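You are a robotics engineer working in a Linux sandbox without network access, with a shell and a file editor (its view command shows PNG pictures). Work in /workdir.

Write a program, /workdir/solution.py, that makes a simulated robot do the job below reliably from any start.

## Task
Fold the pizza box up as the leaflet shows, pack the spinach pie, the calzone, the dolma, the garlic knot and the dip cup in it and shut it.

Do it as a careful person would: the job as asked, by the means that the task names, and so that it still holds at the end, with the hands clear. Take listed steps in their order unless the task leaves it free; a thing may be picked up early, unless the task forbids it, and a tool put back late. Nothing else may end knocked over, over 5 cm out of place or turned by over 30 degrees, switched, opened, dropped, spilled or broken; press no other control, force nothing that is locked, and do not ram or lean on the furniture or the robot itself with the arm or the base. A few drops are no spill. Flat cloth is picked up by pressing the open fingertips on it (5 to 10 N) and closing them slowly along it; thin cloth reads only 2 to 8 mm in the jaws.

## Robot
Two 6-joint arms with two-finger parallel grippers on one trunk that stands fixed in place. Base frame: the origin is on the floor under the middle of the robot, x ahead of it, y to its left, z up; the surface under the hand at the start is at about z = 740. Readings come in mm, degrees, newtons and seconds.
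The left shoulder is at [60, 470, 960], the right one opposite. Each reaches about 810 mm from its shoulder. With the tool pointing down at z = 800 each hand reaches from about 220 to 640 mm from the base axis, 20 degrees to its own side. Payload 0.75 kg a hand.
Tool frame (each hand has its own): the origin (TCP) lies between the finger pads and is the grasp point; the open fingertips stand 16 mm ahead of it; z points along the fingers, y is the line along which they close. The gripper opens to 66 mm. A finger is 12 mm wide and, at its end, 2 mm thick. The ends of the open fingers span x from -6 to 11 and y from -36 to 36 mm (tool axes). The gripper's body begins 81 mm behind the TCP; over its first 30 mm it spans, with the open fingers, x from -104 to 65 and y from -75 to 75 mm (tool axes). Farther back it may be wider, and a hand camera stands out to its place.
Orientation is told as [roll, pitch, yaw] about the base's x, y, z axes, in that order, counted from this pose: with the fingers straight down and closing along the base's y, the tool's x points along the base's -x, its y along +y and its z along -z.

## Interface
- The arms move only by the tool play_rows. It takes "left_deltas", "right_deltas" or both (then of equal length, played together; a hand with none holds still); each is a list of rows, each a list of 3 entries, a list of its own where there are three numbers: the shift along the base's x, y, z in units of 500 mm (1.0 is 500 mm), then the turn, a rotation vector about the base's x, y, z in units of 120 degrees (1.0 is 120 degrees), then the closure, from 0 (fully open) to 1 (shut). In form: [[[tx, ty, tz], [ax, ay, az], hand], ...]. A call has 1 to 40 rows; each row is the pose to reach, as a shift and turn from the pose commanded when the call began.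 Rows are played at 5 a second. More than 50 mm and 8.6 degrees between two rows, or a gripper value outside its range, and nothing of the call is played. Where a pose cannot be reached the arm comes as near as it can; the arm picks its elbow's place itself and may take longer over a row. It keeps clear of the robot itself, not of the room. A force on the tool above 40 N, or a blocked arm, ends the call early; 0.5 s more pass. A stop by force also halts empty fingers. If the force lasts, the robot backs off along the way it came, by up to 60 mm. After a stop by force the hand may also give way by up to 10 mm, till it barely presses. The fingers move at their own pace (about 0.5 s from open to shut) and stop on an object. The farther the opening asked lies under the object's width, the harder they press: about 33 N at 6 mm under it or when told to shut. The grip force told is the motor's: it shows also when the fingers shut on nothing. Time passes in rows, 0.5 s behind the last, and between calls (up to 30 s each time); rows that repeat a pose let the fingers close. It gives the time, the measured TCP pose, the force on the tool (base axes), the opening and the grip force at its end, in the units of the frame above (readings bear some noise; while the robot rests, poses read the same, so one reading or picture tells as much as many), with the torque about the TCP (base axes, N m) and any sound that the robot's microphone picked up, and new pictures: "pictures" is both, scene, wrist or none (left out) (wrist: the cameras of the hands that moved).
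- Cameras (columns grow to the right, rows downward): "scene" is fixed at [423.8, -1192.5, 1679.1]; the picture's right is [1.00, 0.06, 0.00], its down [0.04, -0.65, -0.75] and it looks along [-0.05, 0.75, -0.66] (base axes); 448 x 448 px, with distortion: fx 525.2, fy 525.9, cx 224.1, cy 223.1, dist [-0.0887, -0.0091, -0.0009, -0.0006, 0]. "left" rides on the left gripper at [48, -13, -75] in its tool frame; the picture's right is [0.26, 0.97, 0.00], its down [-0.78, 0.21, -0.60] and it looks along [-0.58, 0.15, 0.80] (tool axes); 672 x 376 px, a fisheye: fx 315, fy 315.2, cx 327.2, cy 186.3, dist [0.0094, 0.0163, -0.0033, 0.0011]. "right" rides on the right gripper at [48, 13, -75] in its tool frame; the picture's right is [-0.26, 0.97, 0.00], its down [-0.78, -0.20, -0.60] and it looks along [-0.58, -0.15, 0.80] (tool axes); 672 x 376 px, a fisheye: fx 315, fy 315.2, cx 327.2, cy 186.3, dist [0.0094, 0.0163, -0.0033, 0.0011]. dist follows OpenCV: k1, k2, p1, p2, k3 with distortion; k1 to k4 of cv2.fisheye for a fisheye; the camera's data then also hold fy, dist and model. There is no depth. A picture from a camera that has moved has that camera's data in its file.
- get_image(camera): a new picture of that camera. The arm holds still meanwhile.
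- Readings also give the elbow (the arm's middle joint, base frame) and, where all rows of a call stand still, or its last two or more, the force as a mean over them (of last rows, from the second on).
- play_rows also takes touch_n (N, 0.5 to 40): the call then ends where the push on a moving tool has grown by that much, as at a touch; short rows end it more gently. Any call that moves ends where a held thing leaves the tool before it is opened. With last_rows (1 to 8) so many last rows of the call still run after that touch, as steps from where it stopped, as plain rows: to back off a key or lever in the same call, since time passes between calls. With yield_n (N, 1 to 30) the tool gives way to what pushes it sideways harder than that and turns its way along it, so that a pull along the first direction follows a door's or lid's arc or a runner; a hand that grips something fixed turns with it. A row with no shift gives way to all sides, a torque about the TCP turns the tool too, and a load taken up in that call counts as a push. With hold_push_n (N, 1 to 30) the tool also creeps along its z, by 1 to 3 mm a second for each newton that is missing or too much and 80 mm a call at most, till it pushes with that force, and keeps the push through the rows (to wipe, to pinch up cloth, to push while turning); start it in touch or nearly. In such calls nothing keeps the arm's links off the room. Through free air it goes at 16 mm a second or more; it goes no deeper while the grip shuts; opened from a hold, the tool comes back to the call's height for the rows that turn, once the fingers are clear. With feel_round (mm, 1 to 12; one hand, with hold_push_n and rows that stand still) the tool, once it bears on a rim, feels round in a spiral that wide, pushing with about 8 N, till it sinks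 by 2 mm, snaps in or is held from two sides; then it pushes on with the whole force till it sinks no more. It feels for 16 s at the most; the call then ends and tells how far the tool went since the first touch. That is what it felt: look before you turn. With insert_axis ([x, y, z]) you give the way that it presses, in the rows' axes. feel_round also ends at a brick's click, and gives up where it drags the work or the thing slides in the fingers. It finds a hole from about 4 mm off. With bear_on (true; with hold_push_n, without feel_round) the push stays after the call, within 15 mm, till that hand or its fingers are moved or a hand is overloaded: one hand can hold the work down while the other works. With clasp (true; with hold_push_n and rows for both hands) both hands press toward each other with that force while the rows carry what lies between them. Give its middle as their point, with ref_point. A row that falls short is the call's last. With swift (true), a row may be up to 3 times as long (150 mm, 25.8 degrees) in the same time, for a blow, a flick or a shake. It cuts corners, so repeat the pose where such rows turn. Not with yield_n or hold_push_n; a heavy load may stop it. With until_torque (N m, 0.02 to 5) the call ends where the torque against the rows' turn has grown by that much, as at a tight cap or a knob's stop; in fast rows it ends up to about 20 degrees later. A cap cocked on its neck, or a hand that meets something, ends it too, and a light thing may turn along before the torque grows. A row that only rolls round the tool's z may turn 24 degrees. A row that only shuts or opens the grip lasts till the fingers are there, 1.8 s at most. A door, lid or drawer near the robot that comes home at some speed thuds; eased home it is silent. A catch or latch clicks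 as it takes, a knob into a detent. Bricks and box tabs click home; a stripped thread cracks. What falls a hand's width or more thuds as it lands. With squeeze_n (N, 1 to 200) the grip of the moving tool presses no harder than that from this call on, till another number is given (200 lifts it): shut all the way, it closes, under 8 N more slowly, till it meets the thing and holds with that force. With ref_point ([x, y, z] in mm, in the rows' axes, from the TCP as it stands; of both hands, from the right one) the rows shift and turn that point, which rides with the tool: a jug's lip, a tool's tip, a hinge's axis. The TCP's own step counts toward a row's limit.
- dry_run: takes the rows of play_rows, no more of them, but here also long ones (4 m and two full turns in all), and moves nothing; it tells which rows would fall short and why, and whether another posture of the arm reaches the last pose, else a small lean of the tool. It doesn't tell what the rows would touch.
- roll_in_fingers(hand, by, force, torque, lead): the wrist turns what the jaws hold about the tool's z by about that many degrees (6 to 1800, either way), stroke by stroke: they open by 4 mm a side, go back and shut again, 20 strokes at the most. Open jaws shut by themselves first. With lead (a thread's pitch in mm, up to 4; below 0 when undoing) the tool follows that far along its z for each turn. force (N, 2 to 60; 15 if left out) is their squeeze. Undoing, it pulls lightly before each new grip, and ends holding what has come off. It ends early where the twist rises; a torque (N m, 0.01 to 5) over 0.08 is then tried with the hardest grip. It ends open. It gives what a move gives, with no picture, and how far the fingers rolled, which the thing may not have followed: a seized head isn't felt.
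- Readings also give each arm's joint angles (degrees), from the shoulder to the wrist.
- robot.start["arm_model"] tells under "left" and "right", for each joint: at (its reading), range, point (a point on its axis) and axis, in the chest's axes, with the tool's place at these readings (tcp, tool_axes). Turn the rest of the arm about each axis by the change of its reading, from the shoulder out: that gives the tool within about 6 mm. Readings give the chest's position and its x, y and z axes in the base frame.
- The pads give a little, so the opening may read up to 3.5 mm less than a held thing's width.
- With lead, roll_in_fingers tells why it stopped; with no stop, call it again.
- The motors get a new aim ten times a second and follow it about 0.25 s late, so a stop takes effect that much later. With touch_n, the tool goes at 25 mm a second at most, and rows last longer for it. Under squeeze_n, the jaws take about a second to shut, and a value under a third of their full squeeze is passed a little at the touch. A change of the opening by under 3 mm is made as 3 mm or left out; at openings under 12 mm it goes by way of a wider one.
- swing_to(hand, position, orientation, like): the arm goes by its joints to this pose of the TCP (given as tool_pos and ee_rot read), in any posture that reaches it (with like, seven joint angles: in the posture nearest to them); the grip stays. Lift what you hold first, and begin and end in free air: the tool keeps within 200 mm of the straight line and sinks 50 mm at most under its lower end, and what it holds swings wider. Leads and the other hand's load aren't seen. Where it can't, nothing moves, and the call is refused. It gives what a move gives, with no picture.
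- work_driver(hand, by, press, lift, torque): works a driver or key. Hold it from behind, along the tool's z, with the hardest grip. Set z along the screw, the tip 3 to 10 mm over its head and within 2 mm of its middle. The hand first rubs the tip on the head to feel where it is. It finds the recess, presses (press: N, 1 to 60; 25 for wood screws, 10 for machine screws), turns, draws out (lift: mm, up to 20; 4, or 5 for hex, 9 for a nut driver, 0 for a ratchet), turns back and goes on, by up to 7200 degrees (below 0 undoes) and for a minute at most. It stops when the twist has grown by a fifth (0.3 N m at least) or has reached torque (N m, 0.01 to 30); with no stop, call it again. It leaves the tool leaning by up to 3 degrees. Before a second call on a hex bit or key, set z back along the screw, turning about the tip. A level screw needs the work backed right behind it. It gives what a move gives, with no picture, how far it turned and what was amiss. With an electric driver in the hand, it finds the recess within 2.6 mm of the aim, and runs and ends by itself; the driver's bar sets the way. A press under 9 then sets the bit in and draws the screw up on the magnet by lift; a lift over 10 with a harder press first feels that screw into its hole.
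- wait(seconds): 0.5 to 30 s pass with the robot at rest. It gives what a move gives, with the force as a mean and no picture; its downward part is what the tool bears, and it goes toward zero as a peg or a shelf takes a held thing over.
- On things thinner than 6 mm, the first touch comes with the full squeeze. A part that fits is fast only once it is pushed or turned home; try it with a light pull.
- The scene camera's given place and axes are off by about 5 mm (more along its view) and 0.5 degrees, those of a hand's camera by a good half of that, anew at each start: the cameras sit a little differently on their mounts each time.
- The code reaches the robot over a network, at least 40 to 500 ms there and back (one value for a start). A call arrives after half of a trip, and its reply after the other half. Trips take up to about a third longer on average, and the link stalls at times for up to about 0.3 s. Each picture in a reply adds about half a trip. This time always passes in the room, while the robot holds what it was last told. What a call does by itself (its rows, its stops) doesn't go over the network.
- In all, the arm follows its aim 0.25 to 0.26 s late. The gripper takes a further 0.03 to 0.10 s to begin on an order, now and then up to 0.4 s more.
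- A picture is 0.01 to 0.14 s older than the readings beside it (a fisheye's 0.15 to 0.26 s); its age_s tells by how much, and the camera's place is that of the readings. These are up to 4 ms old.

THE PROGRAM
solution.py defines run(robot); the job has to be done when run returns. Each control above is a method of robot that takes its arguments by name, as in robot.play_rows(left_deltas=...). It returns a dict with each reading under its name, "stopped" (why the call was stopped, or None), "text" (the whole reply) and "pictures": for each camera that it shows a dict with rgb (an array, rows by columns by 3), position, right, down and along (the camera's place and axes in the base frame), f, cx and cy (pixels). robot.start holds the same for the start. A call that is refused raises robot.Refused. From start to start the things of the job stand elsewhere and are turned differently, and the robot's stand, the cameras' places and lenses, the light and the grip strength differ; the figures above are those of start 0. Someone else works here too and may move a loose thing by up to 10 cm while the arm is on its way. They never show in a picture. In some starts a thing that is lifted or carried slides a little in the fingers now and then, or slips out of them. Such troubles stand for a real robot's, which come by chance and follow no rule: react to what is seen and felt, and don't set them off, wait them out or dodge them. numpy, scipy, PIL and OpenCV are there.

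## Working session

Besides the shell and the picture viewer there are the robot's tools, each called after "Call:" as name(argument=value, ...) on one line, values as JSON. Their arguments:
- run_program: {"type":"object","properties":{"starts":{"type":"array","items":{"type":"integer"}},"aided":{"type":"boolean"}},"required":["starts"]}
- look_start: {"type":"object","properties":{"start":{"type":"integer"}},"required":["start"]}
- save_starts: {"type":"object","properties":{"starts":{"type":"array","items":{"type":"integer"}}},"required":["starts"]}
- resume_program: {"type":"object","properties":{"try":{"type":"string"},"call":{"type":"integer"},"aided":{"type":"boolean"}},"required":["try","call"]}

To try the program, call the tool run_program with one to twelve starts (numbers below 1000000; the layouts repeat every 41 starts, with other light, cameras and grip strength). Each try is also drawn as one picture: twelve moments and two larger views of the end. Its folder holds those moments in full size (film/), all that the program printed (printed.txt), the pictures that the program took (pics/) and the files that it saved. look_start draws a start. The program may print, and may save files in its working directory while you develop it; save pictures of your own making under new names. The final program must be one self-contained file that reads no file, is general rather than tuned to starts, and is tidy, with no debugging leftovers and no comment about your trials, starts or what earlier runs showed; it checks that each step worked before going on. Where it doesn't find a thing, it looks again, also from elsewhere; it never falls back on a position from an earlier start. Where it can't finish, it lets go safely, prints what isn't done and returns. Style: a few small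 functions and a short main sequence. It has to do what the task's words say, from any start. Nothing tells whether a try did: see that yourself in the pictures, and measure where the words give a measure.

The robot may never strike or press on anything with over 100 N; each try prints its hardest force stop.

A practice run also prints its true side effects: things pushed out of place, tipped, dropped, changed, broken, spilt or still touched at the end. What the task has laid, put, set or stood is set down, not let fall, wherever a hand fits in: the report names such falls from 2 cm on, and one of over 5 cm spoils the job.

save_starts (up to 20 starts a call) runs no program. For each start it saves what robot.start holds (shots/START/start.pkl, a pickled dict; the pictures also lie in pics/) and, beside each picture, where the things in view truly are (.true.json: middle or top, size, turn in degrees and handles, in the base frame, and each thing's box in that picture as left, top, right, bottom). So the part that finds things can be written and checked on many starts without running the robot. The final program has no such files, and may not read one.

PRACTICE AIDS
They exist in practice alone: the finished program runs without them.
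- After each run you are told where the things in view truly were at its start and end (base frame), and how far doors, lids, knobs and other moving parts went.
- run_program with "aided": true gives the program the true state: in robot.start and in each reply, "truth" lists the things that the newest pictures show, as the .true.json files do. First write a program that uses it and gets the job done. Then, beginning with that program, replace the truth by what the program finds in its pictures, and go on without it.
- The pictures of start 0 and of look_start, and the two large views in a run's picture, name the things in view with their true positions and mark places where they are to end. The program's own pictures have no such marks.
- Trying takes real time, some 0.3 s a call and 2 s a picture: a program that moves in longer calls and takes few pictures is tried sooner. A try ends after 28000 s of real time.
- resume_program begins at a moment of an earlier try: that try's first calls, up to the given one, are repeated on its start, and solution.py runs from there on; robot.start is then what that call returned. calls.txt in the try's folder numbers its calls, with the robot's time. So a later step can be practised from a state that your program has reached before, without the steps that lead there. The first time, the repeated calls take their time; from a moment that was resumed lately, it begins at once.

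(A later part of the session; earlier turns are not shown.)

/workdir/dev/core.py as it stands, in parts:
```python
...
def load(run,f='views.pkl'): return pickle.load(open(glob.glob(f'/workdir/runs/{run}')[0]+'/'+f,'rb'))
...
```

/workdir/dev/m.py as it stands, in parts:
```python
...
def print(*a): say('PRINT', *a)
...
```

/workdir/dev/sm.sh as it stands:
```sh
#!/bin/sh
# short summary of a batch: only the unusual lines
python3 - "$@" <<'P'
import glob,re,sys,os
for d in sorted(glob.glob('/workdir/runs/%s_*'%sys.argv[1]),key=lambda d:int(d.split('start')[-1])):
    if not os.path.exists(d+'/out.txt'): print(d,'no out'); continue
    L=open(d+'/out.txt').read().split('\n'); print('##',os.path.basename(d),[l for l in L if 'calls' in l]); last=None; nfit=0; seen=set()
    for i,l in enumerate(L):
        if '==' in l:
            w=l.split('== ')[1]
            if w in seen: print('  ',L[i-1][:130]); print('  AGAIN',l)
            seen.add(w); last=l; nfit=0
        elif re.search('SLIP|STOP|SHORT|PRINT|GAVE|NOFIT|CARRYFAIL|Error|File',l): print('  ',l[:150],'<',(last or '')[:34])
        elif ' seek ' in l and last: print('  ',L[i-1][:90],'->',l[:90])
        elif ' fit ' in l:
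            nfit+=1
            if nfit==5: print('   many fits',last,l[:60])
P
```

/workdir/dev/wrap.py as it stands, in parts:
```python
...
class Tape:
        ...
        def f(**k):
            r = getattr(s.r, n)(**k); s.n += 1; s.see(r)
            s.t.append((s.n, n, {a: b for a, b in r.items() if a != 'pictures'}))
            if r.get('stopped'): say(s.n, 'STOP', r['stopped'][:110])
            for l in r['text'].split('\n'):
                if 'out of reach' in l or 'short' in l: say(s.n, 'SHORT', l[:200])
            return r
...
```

Call:
run_program(starts=[6,7,12,19,4,5,8,9], aided=true)

```text
start 6: the program ran to its end; ended at 1628 s after 496 calls; force stops 0; side effects: none; picture: runs/067_start6/film.png
truly, at the start (base frame, mm): pizza box middle [360.0, 45.0, 741.0], turned -5.0 degrees; spinach pie middle [592.0, 396.0, 751.0], turned -105.0 degrees; pizza box inside top [360.0, 47.0, 743.0], turned -5.0 degrees; calzone middle [573.0, 222.0, 751.0], turned -27.0 degrees; dolma middle [286.0, -213.0, 750.0], turned 4.0 degrees; garlic knot middle [409.0, -245.0, 751.0], turned 5.0 degrees; dip cup middle [233.0, 489.0, 752.0], turned 110.0 degrees; pizza box right lid wing middle [486.0, 276.0, 741.0], turned to 0.0 degrees (shut 90.0, open 0.0); pizza box lid flap middle [388.0, 393.0, 741.0], turned to 0.0 degrees (shut 90.0, open 0.0); pizza box lid middle [379.0, 282.0, 741.0], turned to 0.0 degrees (shut 90.0, open 0.0); pizza box front wall middle [350.0, -76.0, 741.0], turned to -0.0 degrees (shut 90.0, open 0.0); pizza box wall top middle [348.0, -103.0, 741.0], turned to -0.0 degrees (shut 90.0, open 0.0); pizza box inner wall middle [346.0, -131.0, 741.0], turned to 0.0 degrees (shut 90.0, open 0.0); pizza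 box right back ear middle [486.0, 156.0, 741.0], turned to 0.0 degrees (shut 90.0, open 0.0); pizza box left front ear middle [235.0, -67.0, 741.0], turned to -0.0 degrees (shut 90.0, open 0.0); pizza box right front ear middle [466.0, -86.0, 741.0], turned to -0.0 degrees (shut 90.0, open 0.0)
truly, at the end (base frame, mm): pizza box middle [270.0, -211.0, 741.0], turned -1.0 degrees; spinach pie middle [439.0, 22.0, 751.0], turned 5.0 degrees; pizza box inside top [270.0, -209.0, 743.0], turned -1.0 degrees; calzone middle [241.0, -173.0, 754.0], turned -1.0 degrees; dolma middle [311.0, -248.0, 753.0], turned 88.0 degrees; garlic knot middle [272.0, -250.0, 754.0], turned -28.0 degrees; dip cup middle [219.0, -233.0, 755.0], turned -72.0 degrees; pizza box left back ear middle [208.0, -119.0, 766.0], turned to 93.8 degrees (shut 90.0, open 0.0); pizza box right back ear middle [336.0, -120.0, 766.0], turned to 93.6 degrees (shut 90.0, open 0.0); pizza box back wall middle [272.0, -90.0, 742.0], turned to 0.0 degrees (shut 90.0, open 0.0); pizza box left side middle [179.0, -210.0, 766.0], turned to 90.1 degrees (shut 90.0, open 0.0); pizza box right side middle [362.0, -212.0, 766.0], turned to 90.0 degrees (shut 90.0, open 0.0); pizza box left front ear middle [207.0, -303.0, 766.0], turned to 89.6 degrees (shut 90.0, open 0.0); pizza box wall top middle [269.0, -304.0, 791.0], turned to 90.3 degrees (shut 90.0, open 0.0); pizza box inner wall middle [269.0, -301.0, 766.0], turned to 88.9 degrees (shut 90.0, open 0.0); pizza box right front ear middle [331.0, -305.0, 766.0], turned to 89.6 degrees (shut 90.0, open 0.0)
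truly, parts that move: pizza box right lid wing turns from 90 (shut) to 0 (open) degrees: 0 at the start, 0 to 164.7 on the way, 98.3 at the end; pizza box lid flap turns from 90 (shut) to 0 (open) degrees: 0 at the start, 0 to 120.9 on the way, 67.7 at the end; pizza box lid turns from 90 (shut) to 0 (open) degrees: 0 at the start, -0.1 to 9.9 on the way, -0 at the end; pizza box front wall turns from 90 (shut) to 0 (open) degrees: -0 at the start, -0 to 90.6 on the way, 89.4 at the end; pizza box wall top turns from 90 (shut) to 0 (open) degrees: -0 at the start, -0 to 97.7 on the way, 90.3 at the end; pizza box inner wall turns from 90 (shut) to 0 (open) degrees: 0 at the start, 0 to 109.8 on the way, 88.9 at the end; pizza box right back ear turns from 90 (shut) to 0 (open) degrees: 0 at the start, -73.7 to 157.9 on the way, 93.6 at the end; pizza box left front ear turns from 90 (shut) to 0 (open) degrees: -0 at the start, -67.1 to 147.4 on the way, 89.6 at the end

start 7: the program ran to its end; ended at 1888 s after 544 calls; force stops 2, the hardest at 50 N; side effects: side calzone was dropped, not set down; calzone was let fall 5 cm into its place; picture: runs/067_start7/film.png
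truly, at the start (base frame, mm): pizza box middle [329.0, -4.0, 741.0], turned -159.0 degrees; spinach pie middle [297.0, 339.0, 751.0], turned -12.0 degrees; pizza box inside top [329.0, -6.0, 743.0], turned -159.0 degrees; calzone middle [447.0, 321.0, 751.0], turned 36.0 degrees; dolma middle [236.0, -330.0, 750.0], turned -56.0 degrees; garlic knot middle [285.0, -485.0, 751.0], turned 79.0 degrees; dip cup middle [531.0, 201.0, 752.0], turned -20.0 degrees; pizza box back wall middle [373.0, -117.0, 741.0], turned to -0.0 degrees (shut 90.0, open 0.0); pizza box right back ear middle [264.0, -159.0, 741.0], turned to 0.0 degrees (shut 90.0, open 0.0); pizza box lid middle [414.0, -226.0, 741.0], turned to 0.0 degrees (shut 90.0, open 0.0); pizza box right side middle [220.0, -46.0, 741.0], turned to 0.0 degrees (shut 90.0, open 0.0); pizza box right lid wing middle [316.0, -267.0, 741.0], turned to 0.0 degrees (shut 90.0, open 0.0); pizza box left back ear middle [480.0, -75.0, 741.0], turned to 0.0 degrees (shut 90.0, open 0.0); pizza box left lid wing middle [515.0, -190.0, 741.0], turned to 0.0 degrees (shut 90.0, open 0.0); pizza box left side middle [437.0, 38.0, 741.0], turned to 0.0 degrees (shut 90.0, open 0.0); pizza box wall top middle [275.0, 135.0, 741.0], turned to -0.0 degrees (shut 90.0, open 0.0)
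truly, at the end (base frame, mm): pizza box middle [392.0, 26.0, 741.0], turned 179.0 degrees; spinach pie middle [437.0, 59.0, 754.0], turned -2.0 degrees; pizza box inside top [392.0, 24.0, 743.0], turned 179.0 degrees; calzone middle [365.0, 191.0, 751.0], turned 17.0 degrees; dolma middle [436.0, -14.0, 753.0], turned 89.0 degrees; garlic knot middle [399.0, -14.0, 754.0], turned -103.0 degrees; dip cup middle [347.0, -4.0, 755.0], turned 11.0 degrees; pizza box lid flap middle [387.0, -310.0, 760.0], turned to 69.8 degrees (shut 90.0, open 0.0); pizza box right lid wing middle [304.0, -213.0, 761.0], turned to 97.5 degrees (shut 90.0, open 0.0); pizza box lid middle [389.0, -212.0, 741.0], turned to -0.0 degrees (shut 90.0, open 0.0); pizza box left lid wing middle [473.0, -216.0, 761.0], turned to 96.0 degrees (shut 90.0, open 0.0); pizza box wall top middle [394.0, 119.0, 791.0], turned to 88.2 degrees (shut 90.0, open 0.0); pizza box front wall middle [394.0, 123.0, 766.0], turned to 89.4 degrees (shut 90.0, open 0.0); pizza box inner wall middle [394.0, 115.0, 767.0], turned to 90.9 degrees (shut 90.0, open 0.0); pizza box back wall middle [390.0, -96.0, 741.0], turned to 0.0 degrees (shut 90.0, open 0.0); pizza box right back ear middle [327.0, -65.0, 766.0], turned to 93.6 degrees (shut 90.0, open 0.0)
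truly, parts that move: pizza box back wall turns from 90 (shut) to 0 (open) degrees: -0 at the start, -4.5 to 0.2 on the way, 0 at the end; pizza box right back ear turns from 90 (shut) to 0 (open) degrees: 0 at the start, -70.1 to 157.7 on the way, 93.6 at the end; pizza box lid turns from 90 (shut) to 0 (open) degrees: 0 at the start, -0.1 to 3.6 on the way, -0 at the end; pizza box right side turns from 90 (shut) to 0 (open) degrees: 0 at the start, 0 to 158.2 on the way, 90.1 at the end; pizza box right lid wing turns from 90 (shut) to 0 (open) degrees: 0 at the start, 0 to 162.6 on the way, 97.5 at the end; pizza box left back ear turns from 90 (shut) to 0 (open) degrees: 0 at the start, -73.4 to 157.4 on the way, 93.4 at the end; pizza box left lid wing turns from 90 (shut) to 0 (open) degrees: 0 at the start, 0 to 160.8 on the way, 96 at the end; pizza box left side turns from 90 (shut) to 0 (open) degrees: 0 at the start, 0 to 159.3 on the way, 90.1 at the end

start 12: the program ran to its end; ended at 1321 s after 404 calls; force stops 0; side effects: none; picture: runs/067_start12/film.png
truly, at the start (base frame, mm): pizza box middle [384.0, 61.0, 741.0], turned -171.0 degrees; spinach pie middle [249.0, 341.0, 751.0], turned -58.0 degrees; pizza box inside top [385.0, 59.0, 743.0], turned -171.0 degrees; calzone middle [626.0, 306.0, 751.0], turned 12.0 degrees; dolma middle [325.0, -419.0, 750.0], turned 70.0 degrees; garlic knot middle [259.0, -406.0, 751.0], turned 44.0 degrees; dip cup middle [492.0, 283.0, 752.0], turned -177.0 degrees; pizza box left front ear middle [479.0, 200.0, 741.0], turned to -0.0 degrees (shut 90.0, open 0.0); pizza box inner wall middle [356.0, 235.0, 741.0], turned to 0.0 degrees (shut 90.0, open 0.0); pizza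 box wall top middle [361.0, 208.0, 741.0], turned to -0.0 degrees (shut 90.0, open 0.0); pizza box front wall middle [365.0, 181.0, 741.0], turned to -0.0 degrees (shut 90.0, open 0.0); pizza box right back ear middle [289.0, -77.0, 741.0], turned to 0.0 degrees (shut 90.0, open 0.0); pizza box right lid wing middle [318.0, -194.0, 741.0], turned to 0.0 degrees (shut 90.0, open 0.0); pizza box left side middle [499.0, 79.0, 741.0], turned to 0.0 degrees (shut 90.0, open 0.0); pizza box back wall middle [404.0, -59.0, 741.0], turned to -0.0 degrees (shut 90.0, open 0.0); pizza box lid middle [422.0, -173.0, 741.0], turned to 0.0 degrees (shut 90.0, open 0.0)
truly, at the end (base frame, mm): pizza box middle [388.0, 20.0, 741.0], turned -178.0 degrees; pizza box inside top [388.0, 18.0, 743.0], turned -178.0 degrees; pizza box wall top middle [384.0, 113.0, 791.0], turned to 90.2 degrees (shut 90.0, open 0.0); pizza box front wall middle [384.0, 117.0, 766.0], turned to 89.4 degrees (shut 90.0, open 0.0); pizza box inner wall middle [384.0, 109.0, 766.0], turned to 89.0 degrees (shut 90.0, open 0.0); pizza box lid flap middle [384.0, 105.0, 764.0], turned to 85.8 degrees (shut 90.0, open 0.0); pizza box back wall middle [391.0, -78.0, 766.0], turned to 88.0 degrees (shut 90.0, open 0.0)
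truly, parts that move: pizza box left front ear turns from 90 (shut) to 0 (open) degrees: -0 at the start, -74.4 to 148.4 on the way, 89.6 at the end; pizza box inner wall turns from 90 (shut) to 0 (open) degrees: 0 at the start, 0 to 107.9 on the way, 89 at the end; pizza box wall top turns from 90 (shut) to 0 (open) degrees: -0 at the start, -0 to 97.8 on the way, 90.2 at the end; pizza box front wall turns from 90 (shut) to 0 (open) degrees: -0 at the start, -0 to 90.6 on the way, 89.4 at the end; pizza box right back ear turns from 90 (shut) to 0 (open) degrees: 0 at the start, -68.2 to 157.9 on the way, 90 at the end; pizza box right lid wing turns from 90 (shut) to 0 (open) degrees: 0 at the start, 0 to 161.6 on the way, 96.1 at the end; pizza box left side turns from 90 (shut) to 0 (open) degrees: 0 at the start, 0 to 159.5 on the way, 90.2 at the end; pizza box back wall turns from 90 (shut) to 0 (open) degrees: -0 at the start, -5 to 90.7 on the way, 88 at the end

start 19: the program ran to its end; ended at 1624 s after 472 calls; force stops 0; side effects: none; picture: runs/067_start19/film.png
truly, at the start (base frame, mm): pizza box middle [448.0, 191.0, 741.0], turned 162.0 degrees; spinach pie middle [290.0, 499.0, 751.0], turned 158.0 degrees; pizza box inside top [447.0, 190.0, 743.0], turned 162.0 degrees; calzone middle [421.0, 555.0, 751.0], turned 53.0 degrees; dolma middle [439.0, -359.0, 750.0], turned 106.0 degrees; garlic knot middle [555.0, -131.0, 751.0], turned -161.0 degrees; dip cup middle [609.0, 531.0, 752.0], turned 105.0 degrees; pizza box right front ear middle [376.0, 344.0, 741.0], turned to -0.0 degrees (shut 90.0, open 0.0); pizza box inner wall middle [503.0, 359.0, 741.0], turned to 0.0 degrees (shut 90.0, open 0.0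); pizza box wall top middle [495.0, 333.0, 741.0], turned to -0.0 degrees (shut 90.0, open 0.0); pizza box front wall middle [486.0, 307.0, 741.0], turned to -0.0 degrees (shut 90.0, open 0.0); pizza box right side middle [337.0, 228.0, 741.0], turned to 0.0 degrees (shut 90.0, open 0.0); pizza box left front ear middle [596.0, 271.0, 741.0], turned to -0.0 degrees (shut 90.0, open 0.0); pizza box left side middle [558.0, 155.0, 741.0], turned to 0.0 degrees (shut 90.0, open 0.0); pizza box right back ear middle [299.0, 114.0, 741.0], turned to 0.0 degrees (shut 90.0, open 0.0); pizza box back wall middle [409.0, 76.0, 741.0], turned to -0.0 degrees (shut 90.0, open 0.0)
truly, at the end (base frame, mm): pizza box middle [393.0, 26.0, 741.0], turned -177.0 degrees; pizza box inside top [393.0, 24.0, 743.0], turned -177.0 degrees; pizza box wall top middle [388.0, 119.0, 791.0], turned to 89.6 degrees (shut 90.0, open 0.0); pizza box front wall middle [388.0, 122.0, 766.0], turned to 89.4 degrees (shut 90.0, open 0.0); pizza box inner wall middle [388.0, 115.0, 766.0], turned to 89.6 degrees (shut 90.0, open 0.0); pizza box lid flap middle [388.0, 111.0, 765.0], turned to 86.2 degrees (shut 90.0, open 0.0); pizza box back wall middle [397.0, -72.0, 766.0], turned to 88.0 degrees (shut 90.0, open 0.0)
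truly, parts that move: pizza box right front ear turns from 90 (shut) to 0 (open) degrees: -0 at the start, -60 to 147.7 on the way, 89.6 at the end; pizza box inner wall turns from 90 (shut) to 0 (open) degrees: 0 at the start, 0 to 108.3 on the way, 89.6 at the end; pizza box wall top turns from 90 (shut) to 0 (open) degrees: -0 at the start, -0 to 97.9 on the way, 89.6 at the end; pizza box front wall turns from 90 (shut) to 0 (open) degrees: -0 at the start, -0 to 90.6 on the way, 89.4 at the end; pizza box right side turns from 90 (shut) to 0 (open) degrees: 0 at the start, 0 to 155 on the way, 90.7 at the end; pizza box left front ear turns from 90 (shut) to 0 (open) degrees: -0 at the start, -74.3 to 147.9 on the way, 89.6 at the end; pizza box left side turns from 90 (shut) to 0 (open) degrees: 0 at the start, 0 to 159.5 on the way, 89.9 at the end; pizza box right back ear turns from 90 (shut) to 0 (open) degrees: 0 at the start, -60 to 158.1 on the way, 90 at the end

start 4: the program ran to its end; ended at 1570 s after 476 calls; force stops 0; side effects: none; picture: runs/067_start4/film.png
truly, at the start (base frame, mm): pizza box middle [497.0, -12.0, 741.0], turned 174.0 degrees; spinach pie middle [268.0, 309.0, 751.0], turned 115.0 degrees; pizza box inside top [497.0, -14.0, 743.0], turned 174.0 degrees; calzone middle [479.0, 290.0, 751.0], turned -78.0 degrees; dolma middle [290.0, -214.0, 750.0], turned 143.0 degrees; garlic knot middle [360.0, -486.0, 751.0], turned -120.0 degrees; dip cup middle [593.0, 306.0, 752.0], turned -98.0 degrees; pizza box right back ear middle [370.0, -120.0, 741.0], turned to 0.0 degrees (shut 90.0, open 0.0); pizza box right side middle [382.0, 0.0, 741.0], turned to 0.0 degrees (shut 90.0, open 0.0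); pizza box right lid wing middle [367.0, -241.0, 741.0], turned to 0.0 degrees (shut 90.0, open 0.0); pizza box back wall middle [485.0, -133.0, 741.0], turned to -0.0 degrees (shut 90.0, open 0.0); pizza box lid middle [473.0, -248.0, 741.0], turned to 0.0 degrees (shut 90.0, open 0.0); pizza box right front ear middle [394.0, 122.0, 741.0], turned to -0.0 degrees (shut 90.0, open 0.0); pizza box inner wall middle [515.0, 164.0, 741.0], turned to 0.0 degrees (shut 90.0, open 0.0); pizza box wall top middle [512.0, 136.0, 741.0], turned to -0.0 degrees (shut 90.0, open 0.0); pizza box front wall middle [510.0, 109.0, 741.0], turned to -0.0 degrees (shut 90.0, open 0.0)
truly, at the end (base frame, mm): pizza box middle [392.0, 20.0, 741.0], turned -178.0 degrees; pizza box inside top [392.0, 19.0, 743.0], turned -178.0 degrees; pizza box wall top middle [388.0, 114.0, 791.0], turned to 88.9 degrees (shut 90.0, open 0.0); pizza box front wall middle [388.0, 117.0, 766.0], turned to 89.4 degrees (shut 90.0, open 0.0); pizza box inner wall middle [388.0, 110.0, 767.0], turned to 90.3 degrees (shut 90.0, open 0.0); pizza box lid flap middle [388.0, 105.0, 764.0], turned to 85.4 degrees (shut 90.0, open 0.0); pizza box back wall middle [396.0, -77.0, 766.0], turned to 87.7 degrees (shut 90.0, open 0.0)
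truly, parts that move: pizza box right back ear turns from 90 (shut) to 0 (open) degrees: 0 at the start, -64.4 to 157.9 on the way, 90 at the end; pizza box right side turns from 90 (shut) to 0 (open) degrees: 0 at the start, 0 to 156.4 on the way, 90.7 at the end; pizza box right lid wing turns from 90 (shut) to 0 (open) degrees: 0 at the start, 0 to 161.7 on the way, 96.3 at the end; pizza box back wall turns from 90 (shut) to 0 (open) degrees: -0 at the start, -5.3 to 90.7 on the way, 87.7 at the end; pizza box lid turns from 90 (shut) to 0 (open) degrees: 0 at the start, -1.8 to 94.4 on the way, 94.4 at the end; pizza box right front ear turns from 90 (shut) to 0 (open) degrees: -0 at the start, -64.4 to 147.8 on the way, 89.6 at the end; pizza box inner wall turns from 90 (shut) to 0 (open) degrees: 0 at the start, 0 to 110.8 on the way, 90.3 at the end; pizza box wall top turns from 90 (shut) to 0 (open) degrees: -0 at the start, -0 to 98.1 on the way, 88.9 at the end

start 5: the program ran to its end; ended at 1394 s after 425 calls; force stops 0; side effects: none; picture: runs/067_start5/film.png
truly, at the start (base frame, mm): pizza box middle [358.0, 68.0, 741.0], turned 157.0 degrees; spinach pie middle [270.0, 420.0, 751.0], turned 45.0 degrees; pizza box inside top [357.0, 66.0, 743.0], turned 157.0 degrees; calzone middle [542.0, 301.0, 751.0], turned -42.0 degrees; dolma middle [322.0, -383.0, 750.0], turned 168.0 degrees; garlic knot middle [539.0, -295.0, 751.0], turned -55.0 degrees; dip cup middle [629.0, 451.0, 752.0], turned -160.0 degrees; pizza box back wall middle [310.0, -44.0, 741.0], turned to -0.0 degrees (shut 90.0, open 0.0); pizza box left back ear middle [416.0, -89.0, 741.0], turned to 0.0 degrees (shut 90.0, open 0.0); pizza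 box lid middle [264.0, -150.0, 741.0], turned to 0.0 degrees (shut 90.0, open 0.0); pizza box left lid wing middle [360.0, -195.0, 741.0], turned to 0.0 degrees (shut 90.0, open 0.0); pizza box left side middle [464.0, 21.0, 741.0], turned to 0.0 degrees (shut 90.0, open 0.0); pizza box right back ear middle [203.0, 3.0, 741.0], turned to 0.0 degrees (shut 90.0, open 0.0); pizza box inner wall middle [428.0, 230.0, 741.0], turned to 0.0 degrees (shut 90.0, open 0.0); pizza box right lid wing middle [165.0, -111.0, 741.0], turned to 0.0 degrees (shut 90.0, open 0.0); pizza box wall top middle [417.0, 204.0, 741.0], turned to -0.0 degrees (shut 90.0, open 0.0)
truly, at the end (base frame, mm): pizza box middle [392.0, 29.0, 741.0], turned -178.0 degrees; pizza box wall top middle [388.0, 122.0, 791.0], turned to 89.5 degrees (shut 90.0, open 0.0); pizza box front wall middle [387.0, 126.0, 766.0], turned to 89.4 degrees (shut 90.0, open 0.0); pizza box inner wall middle [388.0, 119.0, 766.0], turned to 89.7 degrees (shut 90.0, open 0.0); pizza box lid flap middle [388.0, 114.0, 766.0], turned to 86.0 degrees (shut 90.0, open 0.0); pizza box back wall middle [396.0, -69.0, 766.0], turned to 87.5 degrees (shut 90.0, open 0.0)
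truly, parts that move: pizza box back wall turns from 90 (shut) to 0 (open) degrees: -0 at the start, -4.1 to 90.7 on the way, 87.5 at the end; pizza box left back ear turns from 90 (shut) to 0 (open) degrees: 0 at the start, -74.3 to 155.7 on the way, 89.4 at the end; pizza box lid turns from 90 (shut) to 0 (open) degrees: 0 at the start, -2.3 to 94.2 on the way, 93.7 at the end; pizza box left lid wing turns from 90 (shut) to 0 (open) degrees: 0 at the start, 0 to 163.1 on the way, 96.7 at the end; pizza box left side turns from 90 (shut) to 0 (open) degrees: 0 at the start, 0 to 159.5 on the way, 90.1 at the end; pizza box right back ear turns from 90 (shut) to 0 (open) degrees: 0 at the start, -64.2 to 158.4 on the way, 89.4 at the end; pizza box inner wall turns from 90 (shut) to 0 (open) degrees: 0 at the start, 0 to 108.6 on the way, 89.7 at the end; pizza box right lid wing turns from 90 (shut) to 0 (open) degrees: 0 at the start, 0 to 161.5 on the way, 95.9 at the end

start 8: the program ran to its end; ended at 1376 s after 429 calls; force stops 1, the hardest at 40 N; side effects: none; picture: runs/067_start8/film.png
truly, at the start (base frame, mm): pizza box middle [334.0, 168.0, 741.0], turned 177.0 degrees; spinach pie middle [583.0, 336.0, 751.0], turned 62.0 degrees; pizza box inside top [334.0, 166.0, 743.0], turned 177.0 degrees; calzone middle [314.0, 450.0, 751.0], turned -105.0 degrees; dolma middle [249.0, -363.0, 750.0], turned 26.0 degrees; garlic knot middle [449.0, -274.0, 751.0], turned 41.0 degrees; dip cup middle [557.0, 116.0, 752.0], turned -94.0 degrees; pizza box inner wall middle [343.0, 344.0, 741.0], turned to 0.0 degrees (shut 90.0, open 0.0); pizza box wall top middle [341.0, 317.0, 741.0], turned to -0.0 degrees (shut 90.0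, open 0.0); pizza box left front ear middle [456.0, 285.0, 741.0], turned to -0.0 degrees (shut 90.0, open 0.0); pizza box front wall middle [340.0, 289.0, 741.0], turned to -0.0 degrees (shut 90.0, open 0.0); pizza box lid middle [323.0, -69.0, 741.0], turned to 0.0 degrees (shut 90.0, open 0.0); pizza box back wall middle [329.0, 47.0, 741.0], turned to -0.0 degrees (shut 90.0, open 0.0); pizza box left lid wing middle [429.0, -78.0, 741.0], turned to 0.0 degrees (shut 90.0, open 0.0); pizza box left back ear middle [444.0, 42.0, 741.0], turned to 0.0 degrees (shut 90.0, open 0.0); pizza box right lid wing middle [217.0, -68.0, 741.0], turned to 0.0 degrees (shut 90.0, open 0.0)
truly, at the end (base frame, mm): pizza box middle [387.0, 26.0, 741.0], turned -177.0 degrees; pizza box inside top [387.0, 25.0, 743.0], turned -177.0 degrees; pizza box wall top middle [382.0, 120.0, 791.0], turned to 89.6 degrees (shut 90.0, open 0.0); pizza box front wall middle [382.0, 123.0, 766.0], turned to 89.4 degrees (shut 90.0, open 0.0); pizza box lid flap middle [383.0, 112.0, 764.0], turned to 85.9 degrees (shut 90.0, open 0.0); pizza box back wall middle [392.0, -71.0, 766.0], turned to 88.1 degrees (shut 90.0, open 0.0)
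truly, parts that move: pizza box inner wall turns from 90 (shut) to 0 (open) degrees: 0 at the start, -0.1 to 109.9 on the way, 89.6 at the end; pizza box wall top turns from 90 (shut) to 0 (open) degrees: -0 at the start, -0.1 to 97.4 on the way, 89.6 at the end; pizza box left front ear turns from 90 (shut) to 0 (open) degrees: -0 at the start, -75.3 to 148.2 on the way, 89.6 at the end; pizza box front wall turns from 90 (shut) to 0 (open) degrees: -0 at the start, -0 to 90.5 on the way, 89.4 at the end; pizza box lid turns from 90 (shut) to 0 (open) degrees: 0 at the start, -1.6 to 94.2 on the way, 93.9 at the end; pizza box back wall turns from 90 (shut) to 0 (open) degrees: -0 at the start, -4.9 to 90.8 on the way, 88.1 at the end; pizza box left lid wing turns from 90 (shut) to 0 (open) degrees: 0 at the start, 0 to 163 on the way, 96.8 at the end; pizza box left back ear turns from 90 (shut) to 0 (open) degrees: 0 at the start, -75.3 to 157.2 on the way, 90 at the end

start 9: the program ran to its end; ended at 1569 s after 490 calls; force stops 0; side effects: none; picture: runs/067_start9/film.png
truly, at the start (base frame, mm): pizza box middle [370.0, 154.0, 741.0], turned -160.0 degrees; spinach pie middle [532.0, 426.0, 751.0], turned -175.0 degrees; pizza box inside top [371.0, 153.0, 743.0], turned -160.0 degrees; calzone middle [293.0, 472.0, 751.0], turned -37.0 degrees; dolma middle [290.0, -325.0, 750.0], turned -36.0 degrees; garlic knot middle [323.0, -224.0, 751.0], turned -120.0 degrees; dip cup middle [679.0, 319.0, 752.0], turned -134.0 degrees; pizza box right lid wing middle [354.0, -108.0, 741.0], turned to 0.0 degrees (shut 90.0, open 0.0); pizza box right back ear middle [303.0, 1.0, 741.0], turned to 0.0 degrees (shut 90.0, open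 0.0); pizza box lid middle [453.0, -68.0, 741.0], turned to 0.0 degrees (shut 90.0, open 0.0); pizza box left front ear middle [436.0, 310.0, 741.0], turned to -0.0 degrees (shut 90.0, open 0.0); pizza box back wall middle [412.0, 41.0, 741.0], turned to -0.0 degrees (shut 90.0, open 0.0); pizza box lid flap middle [492.0, -173.0, 741.0], turned to 0.0 degrees (shut 90.0, open 0.0); pizza box wall top middle [318.0, 294.0, 741.0], turned to -0.0 degrees (shut 90.0, open 0.0); pizza box inner wall middle [308.0, 320.0, 741.0], turned to 0.0 degrees (shut 90.0, open 0.0); pizza box front wall middle [328.0, 268.0, 741.0], turned to -0.0 degrees (shut 90.0, open 0.0)
truly, at the end (base frame, mm): pizza box middle [396.0, 22.0, 741.0], turned -177.0 degrees; pizza box inside top [396.0, 20.0, 743.0], turned -177.0 degrees; pizza box wall top middle [392.0, 115.0, 790.0], turned to 90.7 degrees (shut 90.0, open 0.0); pizza box front wall middle [392.0, 118.0, 766.0], turned to 89.4 degrees (shut 90.0, open 0.0); pizza box inner wall middle [392.0, 111.0, 766.0], turned to 88.5 degrees (shut 90.0, open 0.0); pizza box lid flap middle [392.0, 107.0, 766.0], turned to 86.2 degrees (shut 90.0, open 0.0); pizza box back wall middle [401.0, -76.0, 766.0], turned to 87.8 degrees (shut 90.0, open 0.0)
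truly, parts that move: pizza box right lid wing turns from 90 (shut) to 0 (open) degrees: 0 at the start, 0 to 161.8 on the way, 96.2 at the end; pizza box right back ear turns from 90 (shut) to 0 (open) degrees: 0 at the start, -70.2 to 158 on the way, 90 at the end; pizza box lid turns from 90 (shut) to 0 (open) degrees: 0 at the start, -1.5 to 93.6 on the way, 93.6 at the end; pizza box left front ear turns from 90 (shut) to 0 (open) degrees: -0 at the start, -75.8 to 148.3 on the way, 89.6 at the end; pizza box back wall turns from 90 (shut) to 0 (open) degrees: -0 at the start, -2.9 to 90.7 on the way, 87.8 at the end; pizza box lid flap turns from 90 (shut) to 0 (open) degrees: 0 at the start, 0 to 124.2 on the way, 86.2 at the end; pizza box wall top turns from 90 (shut) to 0 (open) degrees: -0 at the start, -0 to 97.8 on the way, 90.7 at the end; pizza box inner wall turns from 90 (shut) to 0 (open) degrees: 0 at the start, -0.1 to 108.4 on the way, 88.5 at the end
```

```bash
cd /workdir; sh dev/sm.sh 067 | cut -c1-190
```

```text
## 067_start4 ['476 calls 895 s real']
   407 STOP stopped in row 10 (left hand): the held thing left the tool; the commanded pose is now the measured one < 399 == pack the calzone
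   407 CARRYFAIL calzo l cost 5 [355 60 180.] w 29.9 < 399 == pack the calzone
   412 anchor right [-0 -0 0.] -> 424 seek ('calz', 366, 406, 35)
   427 fit 625 0.000 [390 26 -0.] [0.8 1.8 0.1]
  AGAIN 427 == pack the calzone
## 067_start5 ['425 calls 784 s real']
## 067_start6 ['495 calls 871 s real']
   394 NOFIT 36 0.071 [390 27 -1.] [123.5 -40.1 -0.6] < 379 == pack the spinach pie
   410 SHORT right hand out of reach, approached as far as the arm can: row 31 (row 31: the arm would meet the robot's body; short by 10.0 mm and 0.0 deg < 409 == shut the lid
   411 SHORT right hand out of reach, approached as far as the arm can: row 1 (row 1: the arm would meet the robot's body; short by 8.0 mm and 0.0 degree < 409 == shut the lid
   413 SHORT right hand out of reach, approached as far as the arm can: row 2 (row 2: the arm would meet the robot's body; short by 3.0 mm and 0.0 degree < 409 == shut the lid
   443 fit 328 0.000 [268 120 1.] [0.8 1 0.5] bw=-4/0 lid=-0/-0 flap=66/54 Fwg=94/98 nfe=85/90
  AGAIN 443 == shut the lid
   444 SHORT right hand out of reach, approached as far as the arm can: row 32 (row 32: the arm would meet the robot's body; short by 10.0 mm and 0.0 deg < 443 == shut the lid
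   445 SHORT right hand out of reach, approached as far as the arm can: row 1 (row 1: the arm would meet the robot's body; short by 9.0 mm and 0.0 degree < 443 == shut the lid
   447 SHORT right hand out of reach, approached as far as the arm can: row 3 (row 3: the arm would meet the robot's body; short by 3.0 mm and 0.0 degree < 443 == shut the lid
   477 fit 237 0.001 [269 162 1.] [ 0.1 -7.8 0.1] bw=-3/0 lid=1/-0 flap=91/55 ffe=85/90 Fwg=93/98 nfe=85/90
  AGAIN 477 == shut the lid
   478 SHORT right hand out of reach, approached as far as the arm can: row 34 (row 34: the arm would meet the robot's body; short by 10.0 mm and 0.0 deg < 477 == shut the lid
   479 SHORT right hand out of reach, approached as far as the arm can: row 1 (row 1: the arm would meet the robot's body; short by 10.0 mm and 0.0 degre < 477 == shut the lid
   PRINT shut the lid: the right arm does not reach [190 314 62.] < 477 == shut the lid
    File "solution.py", line 1659, in run < 477 == shut the lid
    File "solution.py", line 1536, in achieve < 477 == shut the lid
    File "solution.py", line 1649, in _att < 477 == shut the lidTraceback (most recent call last):
  File "<stdin>", line 7, in <module>
IndexError: list index out of range
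```

```bash
cd /workdir; sed -i "s/print('  ',L\[i-1\]\[:130\])/print('  ',L[i-1][:130])/; s/if '==' in l:/if ' == ' in l:/" dev/sm.sh; sh dev/sm.sh 067 | cut -c1-190 | sed -n '/start7/,$p'; awk '$1>=370 && $1<=409' runs/067_start6/out.txt | cut -c1-150; tail -12 runs/067_start6/out.txt | cut -c1-200
```

```text
## 067_start7 ['544 calls 994 s real']
   70 STOP stopped in row 4 (right hand): the force on the tool passed its limit at 40 N (the readings are from after the < 17 == bring the blank within reach
   PRINT bring the blank within reach: stopped in row 4 (right hand): the force on the tool passed its limit at 40 N (the readings are from after the sto < 17 == bring the blank within reach
   79 NOFIT 30 0.375 [400 135 0.] [ 64.9 128.7 -20.5] < 17 == bring the blank within reach
   79 fit 358 0.000 [332 5 21.] [-3.2 -1.4 0.3]
  AGAIN 79 == bring the blank within reach
   241 STOP stopped in row 4 (left hand): the force on the tool passed its limit at 50 N (the readings are from after the  < 227 == roll the front wall in
   PRINT roll the front wall in: stopped in row 4 (left hand): the force on the tool passed its limit at 50 N (the readings are from after the stop); the < 227 == roll the front wall in
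   250 fit 280 0.001 [360 137 1.] [-2.4 -1.1 0.3] fw=48/48 wt=74/28 iw=91/2 -> 263 seek ('garl', 286, -486, 0)
   263 seek ('garl', 286, -486, 0)
  AGAIN 263 == roll the front wall in
   412 see garli [ 291 -483 0.] 0.00 d=4 [51 86.]  -> 425 seek ('garl', 242, -570, 0)
   461 STOP stopped in row 6 (left hand): the held thing left the tool; the commanded pose is now the measured one < 455 == pack the calzone
   461 CARRYFAIL calzo l cost 0 [360 64 -1.] w 18.4 < 455 == pack the calzone
   466 anchor right [ 0 -0 0.] -> 478 seek ('calz', 320, 463, 175)
   481 fit 649 0.000 [394 26 -1.] [1.7 0.8 0.2]
  AGAIN 481 == pack the calzone
   488 STOP stopped in row 40 (left hand): the held thing left the tool; the commanded pose is now the measured one < 481 == pack the calzone
   488 CARRYFAIL calzo l cost 1 [359 64 -1.] w 16.7 < 481 == pack the calzone
   PRINT pack the calzone: not to be seen: calzone < 481 == pack the calzone
   GAVE UP not to be seen: calzone < 481 == pack the calzone
## 067_start8 ['429 calls 795 s real']
   58 STOP stopped in row 4 (left hand): the force on the tool passed its limit at 40 N (the readings are from after the  < 17 == bring the blank within reach
   PRINT bring the blank within reach: stopped in row 4 (left hand): the force on the tool passed its limit at 40 N (the readings are from after the stop < 17 == bring the blank within reach
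   67 fit 253 0.001 [345 165 -3.] [2.6 0.1 0.1]
  AGAIN 67 == bring the blank within reach
## 067_start9 ['490 calls 898 s real']
   36 STOP stopped in row 12 (right hand): the held thing left the tool; the commanded pose is now the measured one < 17 == bring the blank within reach
   36 CARRYFAIL dolma r cost 26 [ 400 -384 0.] w 4.7 < 17 == bring the blank within reach
   41 anchor right [-2 -2 -0.] -> 53 seek ('dolm', 307, -340, 10)
   59 STOP stopped in row 6 (right hand): the held thing left the tool; the commanded pose is now the measured one < 17 == bring the blank within reach
   59 CARRYFAIL dolma r cost 24 [ 400 -384 0.] w 0.0 < 17 == bring the blank within reach
   64 anchor right [-0 -1 0.] -> 76 seek ('dolm', 308, -344, 10)
   many fits 17 == bring the blank within reach 155 fit 2051 0.002 [403 134 2.] [-3.2 -0.6 0 ]
## 067_start12 ['404 calls 759 s real']
## 067_start19 ['472 calls 898 s real']
   many fits 17 == bring the blank within reach 90 fit 467 0.001 [399 132 -1.] [ 2.1 -3.7 0 ]
   232 SLIP [-18 12 2.] < 226 == fold the far wing up
   233 SLIP [-36 22 -12.] < 226 == fold the far wing up
   326 STOP stopped in row 13 (right hand): the held thing left the tool; the commanded pose is now the measured one < 319 == pack the dolma
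   326 CARRYFAIL dolma r cost 6 [436 -12 270.] w 0.0 < 319 == pack the dolma
   331 anchor right [1 0 1.] -> 343 seek ('dolm', 518, -194, 105)
   346 fit 648 0.000 [392 28 -0.] [ 2 -3.5 -0.3]
  AGAIN 346 == pack the dolma
   349 see dolma [ 535 -176 45.] 0.02 d=23 [-47 82.] 180 -> 362 seek ('dolm', 581, -262, 105)
375 carry garli r cost 6 [394 64 -1.] w 49.3
376 see garli [395 67 0.] 0.78 d=3 [2 4.] 
379 fit 562 0.000 [390 27 -1.] [2.1 4.9 0.6] nfe=85/90
379 == pack the spinach pie
381 see spina [ 598 -391 285.] 0.91 d=3 [6 5.] 
382 see spina [ 598 -392 285.] 0.91 d=1 [6 4.] 
390 carry spina l cost 16 [432 -8 179.] w 54.3
391 see spina [437 -16 175.] 0.71 d=10 [-2 6.] 
394 NOFIT 36 0.071 [390 27 -1.] [123.5 -40.1 -0.6]
394 fit 377 0.002 [267 71 0.] [0.5 3.6 0.4]
394 == pack the calzone
396 see calzo [ 404 -478 90.] 0.89 d=4 [6 3.] 
397 see calzo [ 406 -474 90.] 0.89 d=5 [8 7.] 
405 carry calzo l cost 14 [239 34 180.] w 49.3
406 see calzo [233 34 180.] 0.78 d=5 [-3 4.] 
409 fit 341 0.000 [268 70 0.] [1.3 2.9 0.3] nfe=86/90
409 == shut the lid
         orientation=R.as_euler('xyz', degrees=True).tolist()))
         ^^^^^^^^^^^^^^^^^^^^^^^^^^^^^^^^^^^^^^^^^^^^^^^^^^^^^
 File "solution.py", line 1578, in f
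 r = getattr(s.r, n)(**k); s.n += 1; s.see(r)
 return self._answer()
   ~~~~~~~~~~~~^^
Refused: it found no way there; nothing moved

495 calls 871 s real
```

```bash
cd /workdir; ls runs/067_start6/pics | awk -F_ '{print $1}' | uniq | tr '\n' ' ' | tail -c 300; echo; ls runs/067_start6/pics | tail -8; python3 - <<'P'
import pickle
t=pickle.load(open('/workdir/runs/067_start6/tape.pkl','rb'))
for n,k,r in t:
    if 376<=n<=394:
        T={x['name']:x for x in r.get('truth',[])}
        print(n,k,r.get('time'),r.get('left_tool_pos'),r.get('left_wrist_force'),r.get('left_width'),r.get('right_tool_pos'),r.get('heard'),[(a[-12:],T[a]['centre']) for a in ('pizza box','pizza box front wall','spinach pie') if a in T])
P
```

```text
202 205 206 217 220 221 232 234 235 246 248 249 256 257 258 284 286 287 305 306 307 325 326 327 334 335 336 354 355 356 363 364 365 372 373 374 375 376 377 379 380 389 390 391 392 394 395 404 405 406 407 409 410 419 420 421 422 424 425 434 435 436 437 439 440 449 450 451 452 485 486 487 520 521 522 
487_scene.json
487_scene.png
520_right.json
520_right.png
521_left.json
521_left.png
522_scene.json
522_scene.png
376 play_rows 1195.3 [337.1, 430.3, 996.7] [2.3, 0.4, -0.2] 66.0 [392.5, -56.8, 839.2] None [('pizza box', [388.0, -22.0, 741.0]), ('x front wall', [390.0, -119.0, 766.0]), ('spinach pie', [592.0, 396.0, 751.0])]
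377 play_rows 1199.8 [337.0, 430.3, 996.9] [2.5, -0.5, 0.2] 66.0 [390.9, -185.5, 925.5] None [('pizza box', [388.0, -22.0, 741.0]), ('x front wall', [390.0, -119.0, 766.0]), ('spinach pie', [592.0, 396.0, 751.0])]
378 play_rows 1205.5 [389.7, 303.3, 928.2] [-0.2, 0.6, 2.4] 66.0 [390.5, -186.2, 926.3] None [('pizza box', [388.0, -22.0, 741.0]), ('x front wall', [390.0, -119.0, 766.0]), ('spinach pie', [592.0, 396.0, 751.0])]
379 get_image None None None None None None [('pizza box', [388.0, -22.0, 741.0]), ('x front wall', [390.0, -119.0, 766.0]), ('spinach pie', [592.0, 396.0, 751.0])]
380 play_rows 1210.9 [389.6, 303.4, 927.5] [-0.2, 0.0, 0.9] 66.0 [341.2, -417.7, 993.0] None [('pizza box', [388.0, -22.0, 741.0]), ('spinach pie', [592.0, 396.0, 751.0])]
381 play_rows 1216.7 [596.1, 395.9, 834.3] [-3.1, 1.7, 1.4] 66.0 [340.3, -418.0, 993.0] None [('pizza box', [388.0, -22.0, 741.0]), ('x front wall', [390.0, -119.0, 766.0]), ('spinach pie', [592.0, 396.0, 751.0])]
382 play_rows 1218.8 [594.9, 397.6, 790.9] [0.1, -0.4, 2.3] 66.0 [340.1, -418.1, 993.0] None [('pizza box', [388.0, -22.0, 741.0]), ('x front wall', [390.0, -119.0, 766.0]), ('spinach pie', [592.0, 396.0, 751.0])]
383 play_rows 1221.0 [593.9, 397.5, 757.5] [0.8, 0.2, 1.8] 66.0 [339.9, -418.1, 993.1] None [('pizza box', [388.0, -22.0, 741.0]), ('x front wall', [390.0, -119.0, 766.0]), ('spinach pie', [592.0, 396.0, 751.0])]
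384 play_rows 1224.6 [594.3, 397.3, 756.6] [1.5, -0.3, 3.4] 39.4 [339.4, -418.2, 993.2] None [('pizza box', [388.0, -22.0, 741.0]), ('x front wall', [390.0, -119.0, 766.0]), ('spinach pie', [593.0, 395.0, 751.0])]
385 play_rows 1226.6 [595.4, 397.5, 816.3] [1.7, 0.8, -4.3] 39.4 [339.2, -418.2, 993.3] None [('pizza box', [388.0, -22.0, 741.0]), ('x front wall', [390.0, -119.0, 766.0]), ('spinach pie', [593.0, 395.0, 811.0])]
386 play_rows 1234.9 [433.3, 12.6, 821.7] [-6.9, 10.7, 0.9] 39.4 [338.9, -418.3, 993.6] None [('pizza box', [267.0, -67.0, 741.0]), ('spinach pie', [435.0, 14.0, 820.0])]
387 play_rows 1236.5 [434.2, 13.9, 787.7] [0.9, -0.1, 1.8] 39.4 [338.9, -418.1, 993.7] None [('pizza box', [267.0, -67.0, 741.0]), ('x front wall', [267.0, -164.0, 766.0]), ('spinach pie', [436.0, 15.0, 785.0])]
388 play_rows 1238.5 [438.8, 18.1, 763.9] [2.7, 0.9, 2.6] 39.4 [338.9, -418.1, 993.8] None [('pizza box', [267.0, -67.0, 741.0]), ('x front wall', [267.0, -164.0, 766.0]), ('spinach pie', [439.0, 19.0, 761.0])]
389 play_rows 1240.1 [437.9, 19.0, 760.4] [-0.8, 4.3, 1.5] 54.3 [338.8, -418.1, 993.8] None [('pizza box', [267.0, -67.0, 741.0]), ('x front wall', [267.0, -164.0, 766.0]), ('spinach pie', [439.0, 21.0, 756.0])]
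390 play_rows 1241.6 [435.6, 13.9, 823.3] [8.9, -11.5, -1.9] 54.3 [338.8, -418.1, 993.9] None [('pizza box', [267.0, -67.0, 741.0]), ('spinach pie', [439.0, 22.0, 751.0])]
391 play_rows 1243.0 [434.8, 13.8, 835.5] [3.4, -3.4, -4.3] 66.0 [338.7, -418.1, 993.9] None [('pizza box', [267.0, -67.0, 741.0]), ('spinach pie', [439.0, 22.0, 751.0])]
392 play_rows 1248.2 [434.8, 13.3, 838.0] [4.1, -4.4, -3.6] 66.0 [391.5, -186.3, 926.8] None [('pizza box', [267.0, -67.0, 741.0]), ('x front wall', [267.0, -164.0, 766.0]), ('spinach pie', [439.0, 22.0, 751.0])]
393 play_rows 1252.1 [390.9, 303.1, 929.0] [5.8, -2.8, -0.2] 66.0 [392.1, -185.8, 927.1] None [('pizza box', [267.0, -67.0, 741.0]), ('x front wall', [267.0, -164.0, 766.0]), ('spinach pie', [439.0, 22.0, 751.0])]
394 get_image None None None None None None [('pizza box', [267.0, -67.0, 741.0]), ('x front wall', [267.0, -164.0, 766.0]), ('spinach pie', [439.0, 22.0, 751.0])]
```

```bash
cd /workdir; cat > dev/sl.py <<'P'
import pickle,sys,numpy as np
run,lo,hi,name,side=sys.argv[1:6]
t=pickle.load(open('/workdir/runs/%s/tape.pkl'%run,'rb'))
print(run)
for n,k,r in t:
    if int(lo)<=n<=int(hi) and 'time' in r:
        T={x['name']:x for x in r.get('truth',[])}; f=T.get(name)
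        print(' ',n,r['time'],np.round(r[side+'_tool_pos']),np.round(r[side+'_ee_rot']),r[side+'_width'],r[side+'_gripper_force'],r.get('heard') or '',f and (f['centre'],f['yaw'],f['tilt']))
P
python3 dev/sl.py 067_start7 457 461 calzone left; python3 dev/sl.py 067_start7 484 489 calzone left; python3 dev/sl.py 067_start9 33 36 dolma right;python3 dev/sl.py 067_start9 56 59 dolma right;  python3 dev/sl.py 067_start9 79 85 dolma right; python3 dev/sl.py 067_start4 404 407 calzone left; python3 dev/sl.py 067_start19 323 326 dolma right; python3 dev/sl.py 065_start7 18 23 'spinach pie' left;  python3 dev/sl.py 067_start7 409 412 'garlic knot' right; python3 dev/sl.py 067_start19 346 349 dolma right
```

```text
067_start7
  457 1550.2 [328. 464. 837.] [ 0. -1.  2.] 65.6 0.0  ([325.0, 465.0, 751.0], -179.0, 0)
  458 1552.4 [329. 465. 793.] [ 0. -0.  2.] 58.6 0.1  ([325.0, 465.0, 751.0], -179.0, 0)
  459 1554.9 [327. 465. 762.] [ 0. -0.  2.] 58.6 0.1  ([325.0, 465.0, 751.0], -179.0, 0)
  460 1558.7 [326. 465. 762.] [ 0. -0.  2.] 40.0 5.1  ([325.0, 465.0, 751.0], -179.0, 0)
  461 1561.2 [328. 465. 815.] [ 0. -0.  2.] 18.4 0.1  ([325.0, 465.0, 751.0], -180.0, 0)
067_start7
  484 1646.9 [326. 464. 796.] [ 0. -1.  2.] 58.9 0.1  ([325.0, 465.0, 751.0], -180.0, 0)
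  485 1649.4 [325. 464. 762.] [0. 0. 2.] 58.9 0.1  ([325.0, 465.0, 751.0], -180.0, 0)
  486 1653.4 [326. 464. 762.] [ 0. -0.  2.] 40.0 5.8  ([325.0, 464.0, 751.0], -179.0, 0)
  487 1655.3 [326. 464. 821.] [ 0. -0.  2.] 40.0 5.1  ([325.0, 464.0, 810.0], -180.0, 0)
  488 1664.9 [380. 103. 827.] [   0.    0. -162.] 16.7 0.0  ([365.0, 191.0, 751.0], 17.0, 180)
  489 1666.0 [380. 103. 845.] [   0.    0. -162.] 0.0 6.6  ([365.0, 191.0, 751.0], 17.0, 180)
067_start9
  33 105.9 [ 290. -326.  762.] [  1.  -1. -30.] 41.9 0.0  ([290.0, -325.0, 750.0], -36.0, 0)
  34 109.5 [ 290. -326.  761.] [  1.  -1. -30.] 23.8 5.2  ([288.0, -327.0, 750.0], -35.0, 0)
  35 111.3 [ 290. -327.  822.] [  0.  -2. -30.] 23.8 5.1  ([288.0, -328.0, 812.0], -35.0, 0)
  36 114.7 [ 322. -336.  822.] [-1. -1. 32.] 4.7 0.0  ([311.0, -340.0, 750.0], 11.0, 0)
067_start9
  56 184.6 [ 312. -337.  793.] [-1. -2. 15.] 47.0 0.0  ([311.0, -340.0, 750.0], 11.0, 0)
  57 186.7 [ 312. -337.  763.] [-1. -1. 15.] 40.9 0.2  ([311.0, -340.0, 750.0], 11.0, 0)
  58 190.3 [ 311. -338.  762.] [-0. -1. 15.] 23.8 4.9  ([311.0, -340.0, 750.0], 11.0, 0)
  59 192.8 [ 312. -338.  819.] [-1. -1. 15.] 0.0 0.3  ([311.0, -343.0, 750.0], 10.0, 0)
067_start9
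  79 260.9 [ 314. -341.  794.] [-1. -1. 15.] 43.9 0.1  ([311.0, -343.0, 750.0], 10.0, 0)
  80 262.9 [ 313. -340.  762.] [-1. -1. 15.] 41.0 0.1  ([311.0, -343.0, 750.0], 10.0, 0)
  81 266.5 [ 312. -340.  761.] [-1. -1. 15.] 23.8 4.8  ([312.0, -343.0, 750.0], 10.0, 0)
  82 268.3 [ 313. -343.  822.] [-1. -1. 15.] 23.8 4.6  ([313.0, -345.0, 812.0], 10.0, 0)
  83 269.9 [ 404. -386.  822.] [-1. -1.  4.] 23.8 5.0  ([403.0, -388.0, 812.0], 0.0, 0)
  84 271.5 [ 405. -385.  789.] [-1. -1.  4.] 23.8 4.5  ([405.0, -387.0, 779.0], 0.0, 0)
  85 273.5 [ 403. -385.  763.] [-1. -1.  5.] 23.8 4.7  ([403.0, -387.0, 753.0], 0.0, 0)
067_start4
  404 1306.3 [322. 467. 763.] [-0.  0. 90.] 59.0 0.1  ([323.0, 461.0, 751.0], 92.0, 0)
  405 1310.2 [321. 467. 762.] [ 0.  1. 90.] 40.1 4.5  ([321.0, 460.0, 751.0], 91.0, 0)
  406 1312.0 [323. 466. 822.] [-0.  1. 89.] 40.1 3.9  ([323.0, 460.0, 811.0], 91.0, 0)
  407 1314.6 [381. 388. 823.] [-1.  1. 22.] 29.9 0.0  ([367.0, 404.0, 751.0], 37.0, 0)
067_start19
  323 1078.0 [ 402. -383.  762.] [-1. -0.  2.] 41.9 0.0  ([400.0, -384.0, 750.0], 0.0, 0)
  324 1081.8 [ 401. -383.  761.] [-1.  0.  2.] 23.7 5.4  ([400.0, -384.0, 750.0], 0.0, 0)
  325 1083.7 [ 403. -382.  822.] [-1.  0.  2.] 23.7 5.2  ([401.0, -383.0, 812.0], 0.0, 0)
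  326 1087.7 [ 488. -174.  825.] [ -0.  -1. -48.] 0.0 0.5  ([518.0, -191.0, 750.0], -77.0, 180)
065_start7
  18 72.0 [341. 421. 994.] [ 0. 25.  0.] 65.9 0.0  ([297.0, 339.0, 751.0], -12.0, 0)
  19 75.4 [300. 338. 840.] [ 0. -1. -8.] 65.9 0.0  ([297.0, 339.0, 751.0], -12.0, 0)
  20 77.2 [299. 339. 825.] [ 0. -1. -8.] 65.9 0.0  ([287.0, 320.0, 751.0], -12.0, 0)
  21 78.4 [299. 338. 805.] [ 0. -1. -8.] 65.9 0.1  ([268.0, 285.0, 751.0], -15.0, 0)
  22 80.5 [299. 337. 765.] [-0. -1. -8.] 65.9 0.0  ([268.0, 285.0, 751.0], -15.0, 0)
  23 87.1 [297. 337. 764.] [-0. -1. -8.] 0.0 0.2  ([268.0, 285.0, 751.0], -15.0, 0)
067_start7
  410 1377.6 [ 391. -302.  927.] [ 1. 12. 94.] 65.9 0.1  ([285.0, -485.0, 751.0], 79.0, 0)
  411 1382.6 [ 286. -486.  837.] [-1.  1.  6.] 65.9 0.0  ([285.0, -485.0, 751.0], 79.0, 0)
  412 1384.6 [ 288. -486.  792.] [-1.  1.  6.] 58.9 0.1  ([240.0, -569.0, 751.0], 78.0, 0)
067_start19
  347 1169.4 [ 391. -294.  928.] [-0. 11. 91.] 65.9 0.2  ([518.0, -191.0, 750.0], -77.0, 180)
  348 1173.2 [ 533. -184.  836.] [ 12.   1. 106.] 65.9 0.1  ([518.0, -191.0, 750.0], -77.0, 180)
  349 1175.9 [ 514. -187.  789.] [ 12.   1. 106.] 42.2 0.1  ([582.0, -259.0, 750.0], -77.0, 180)
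```

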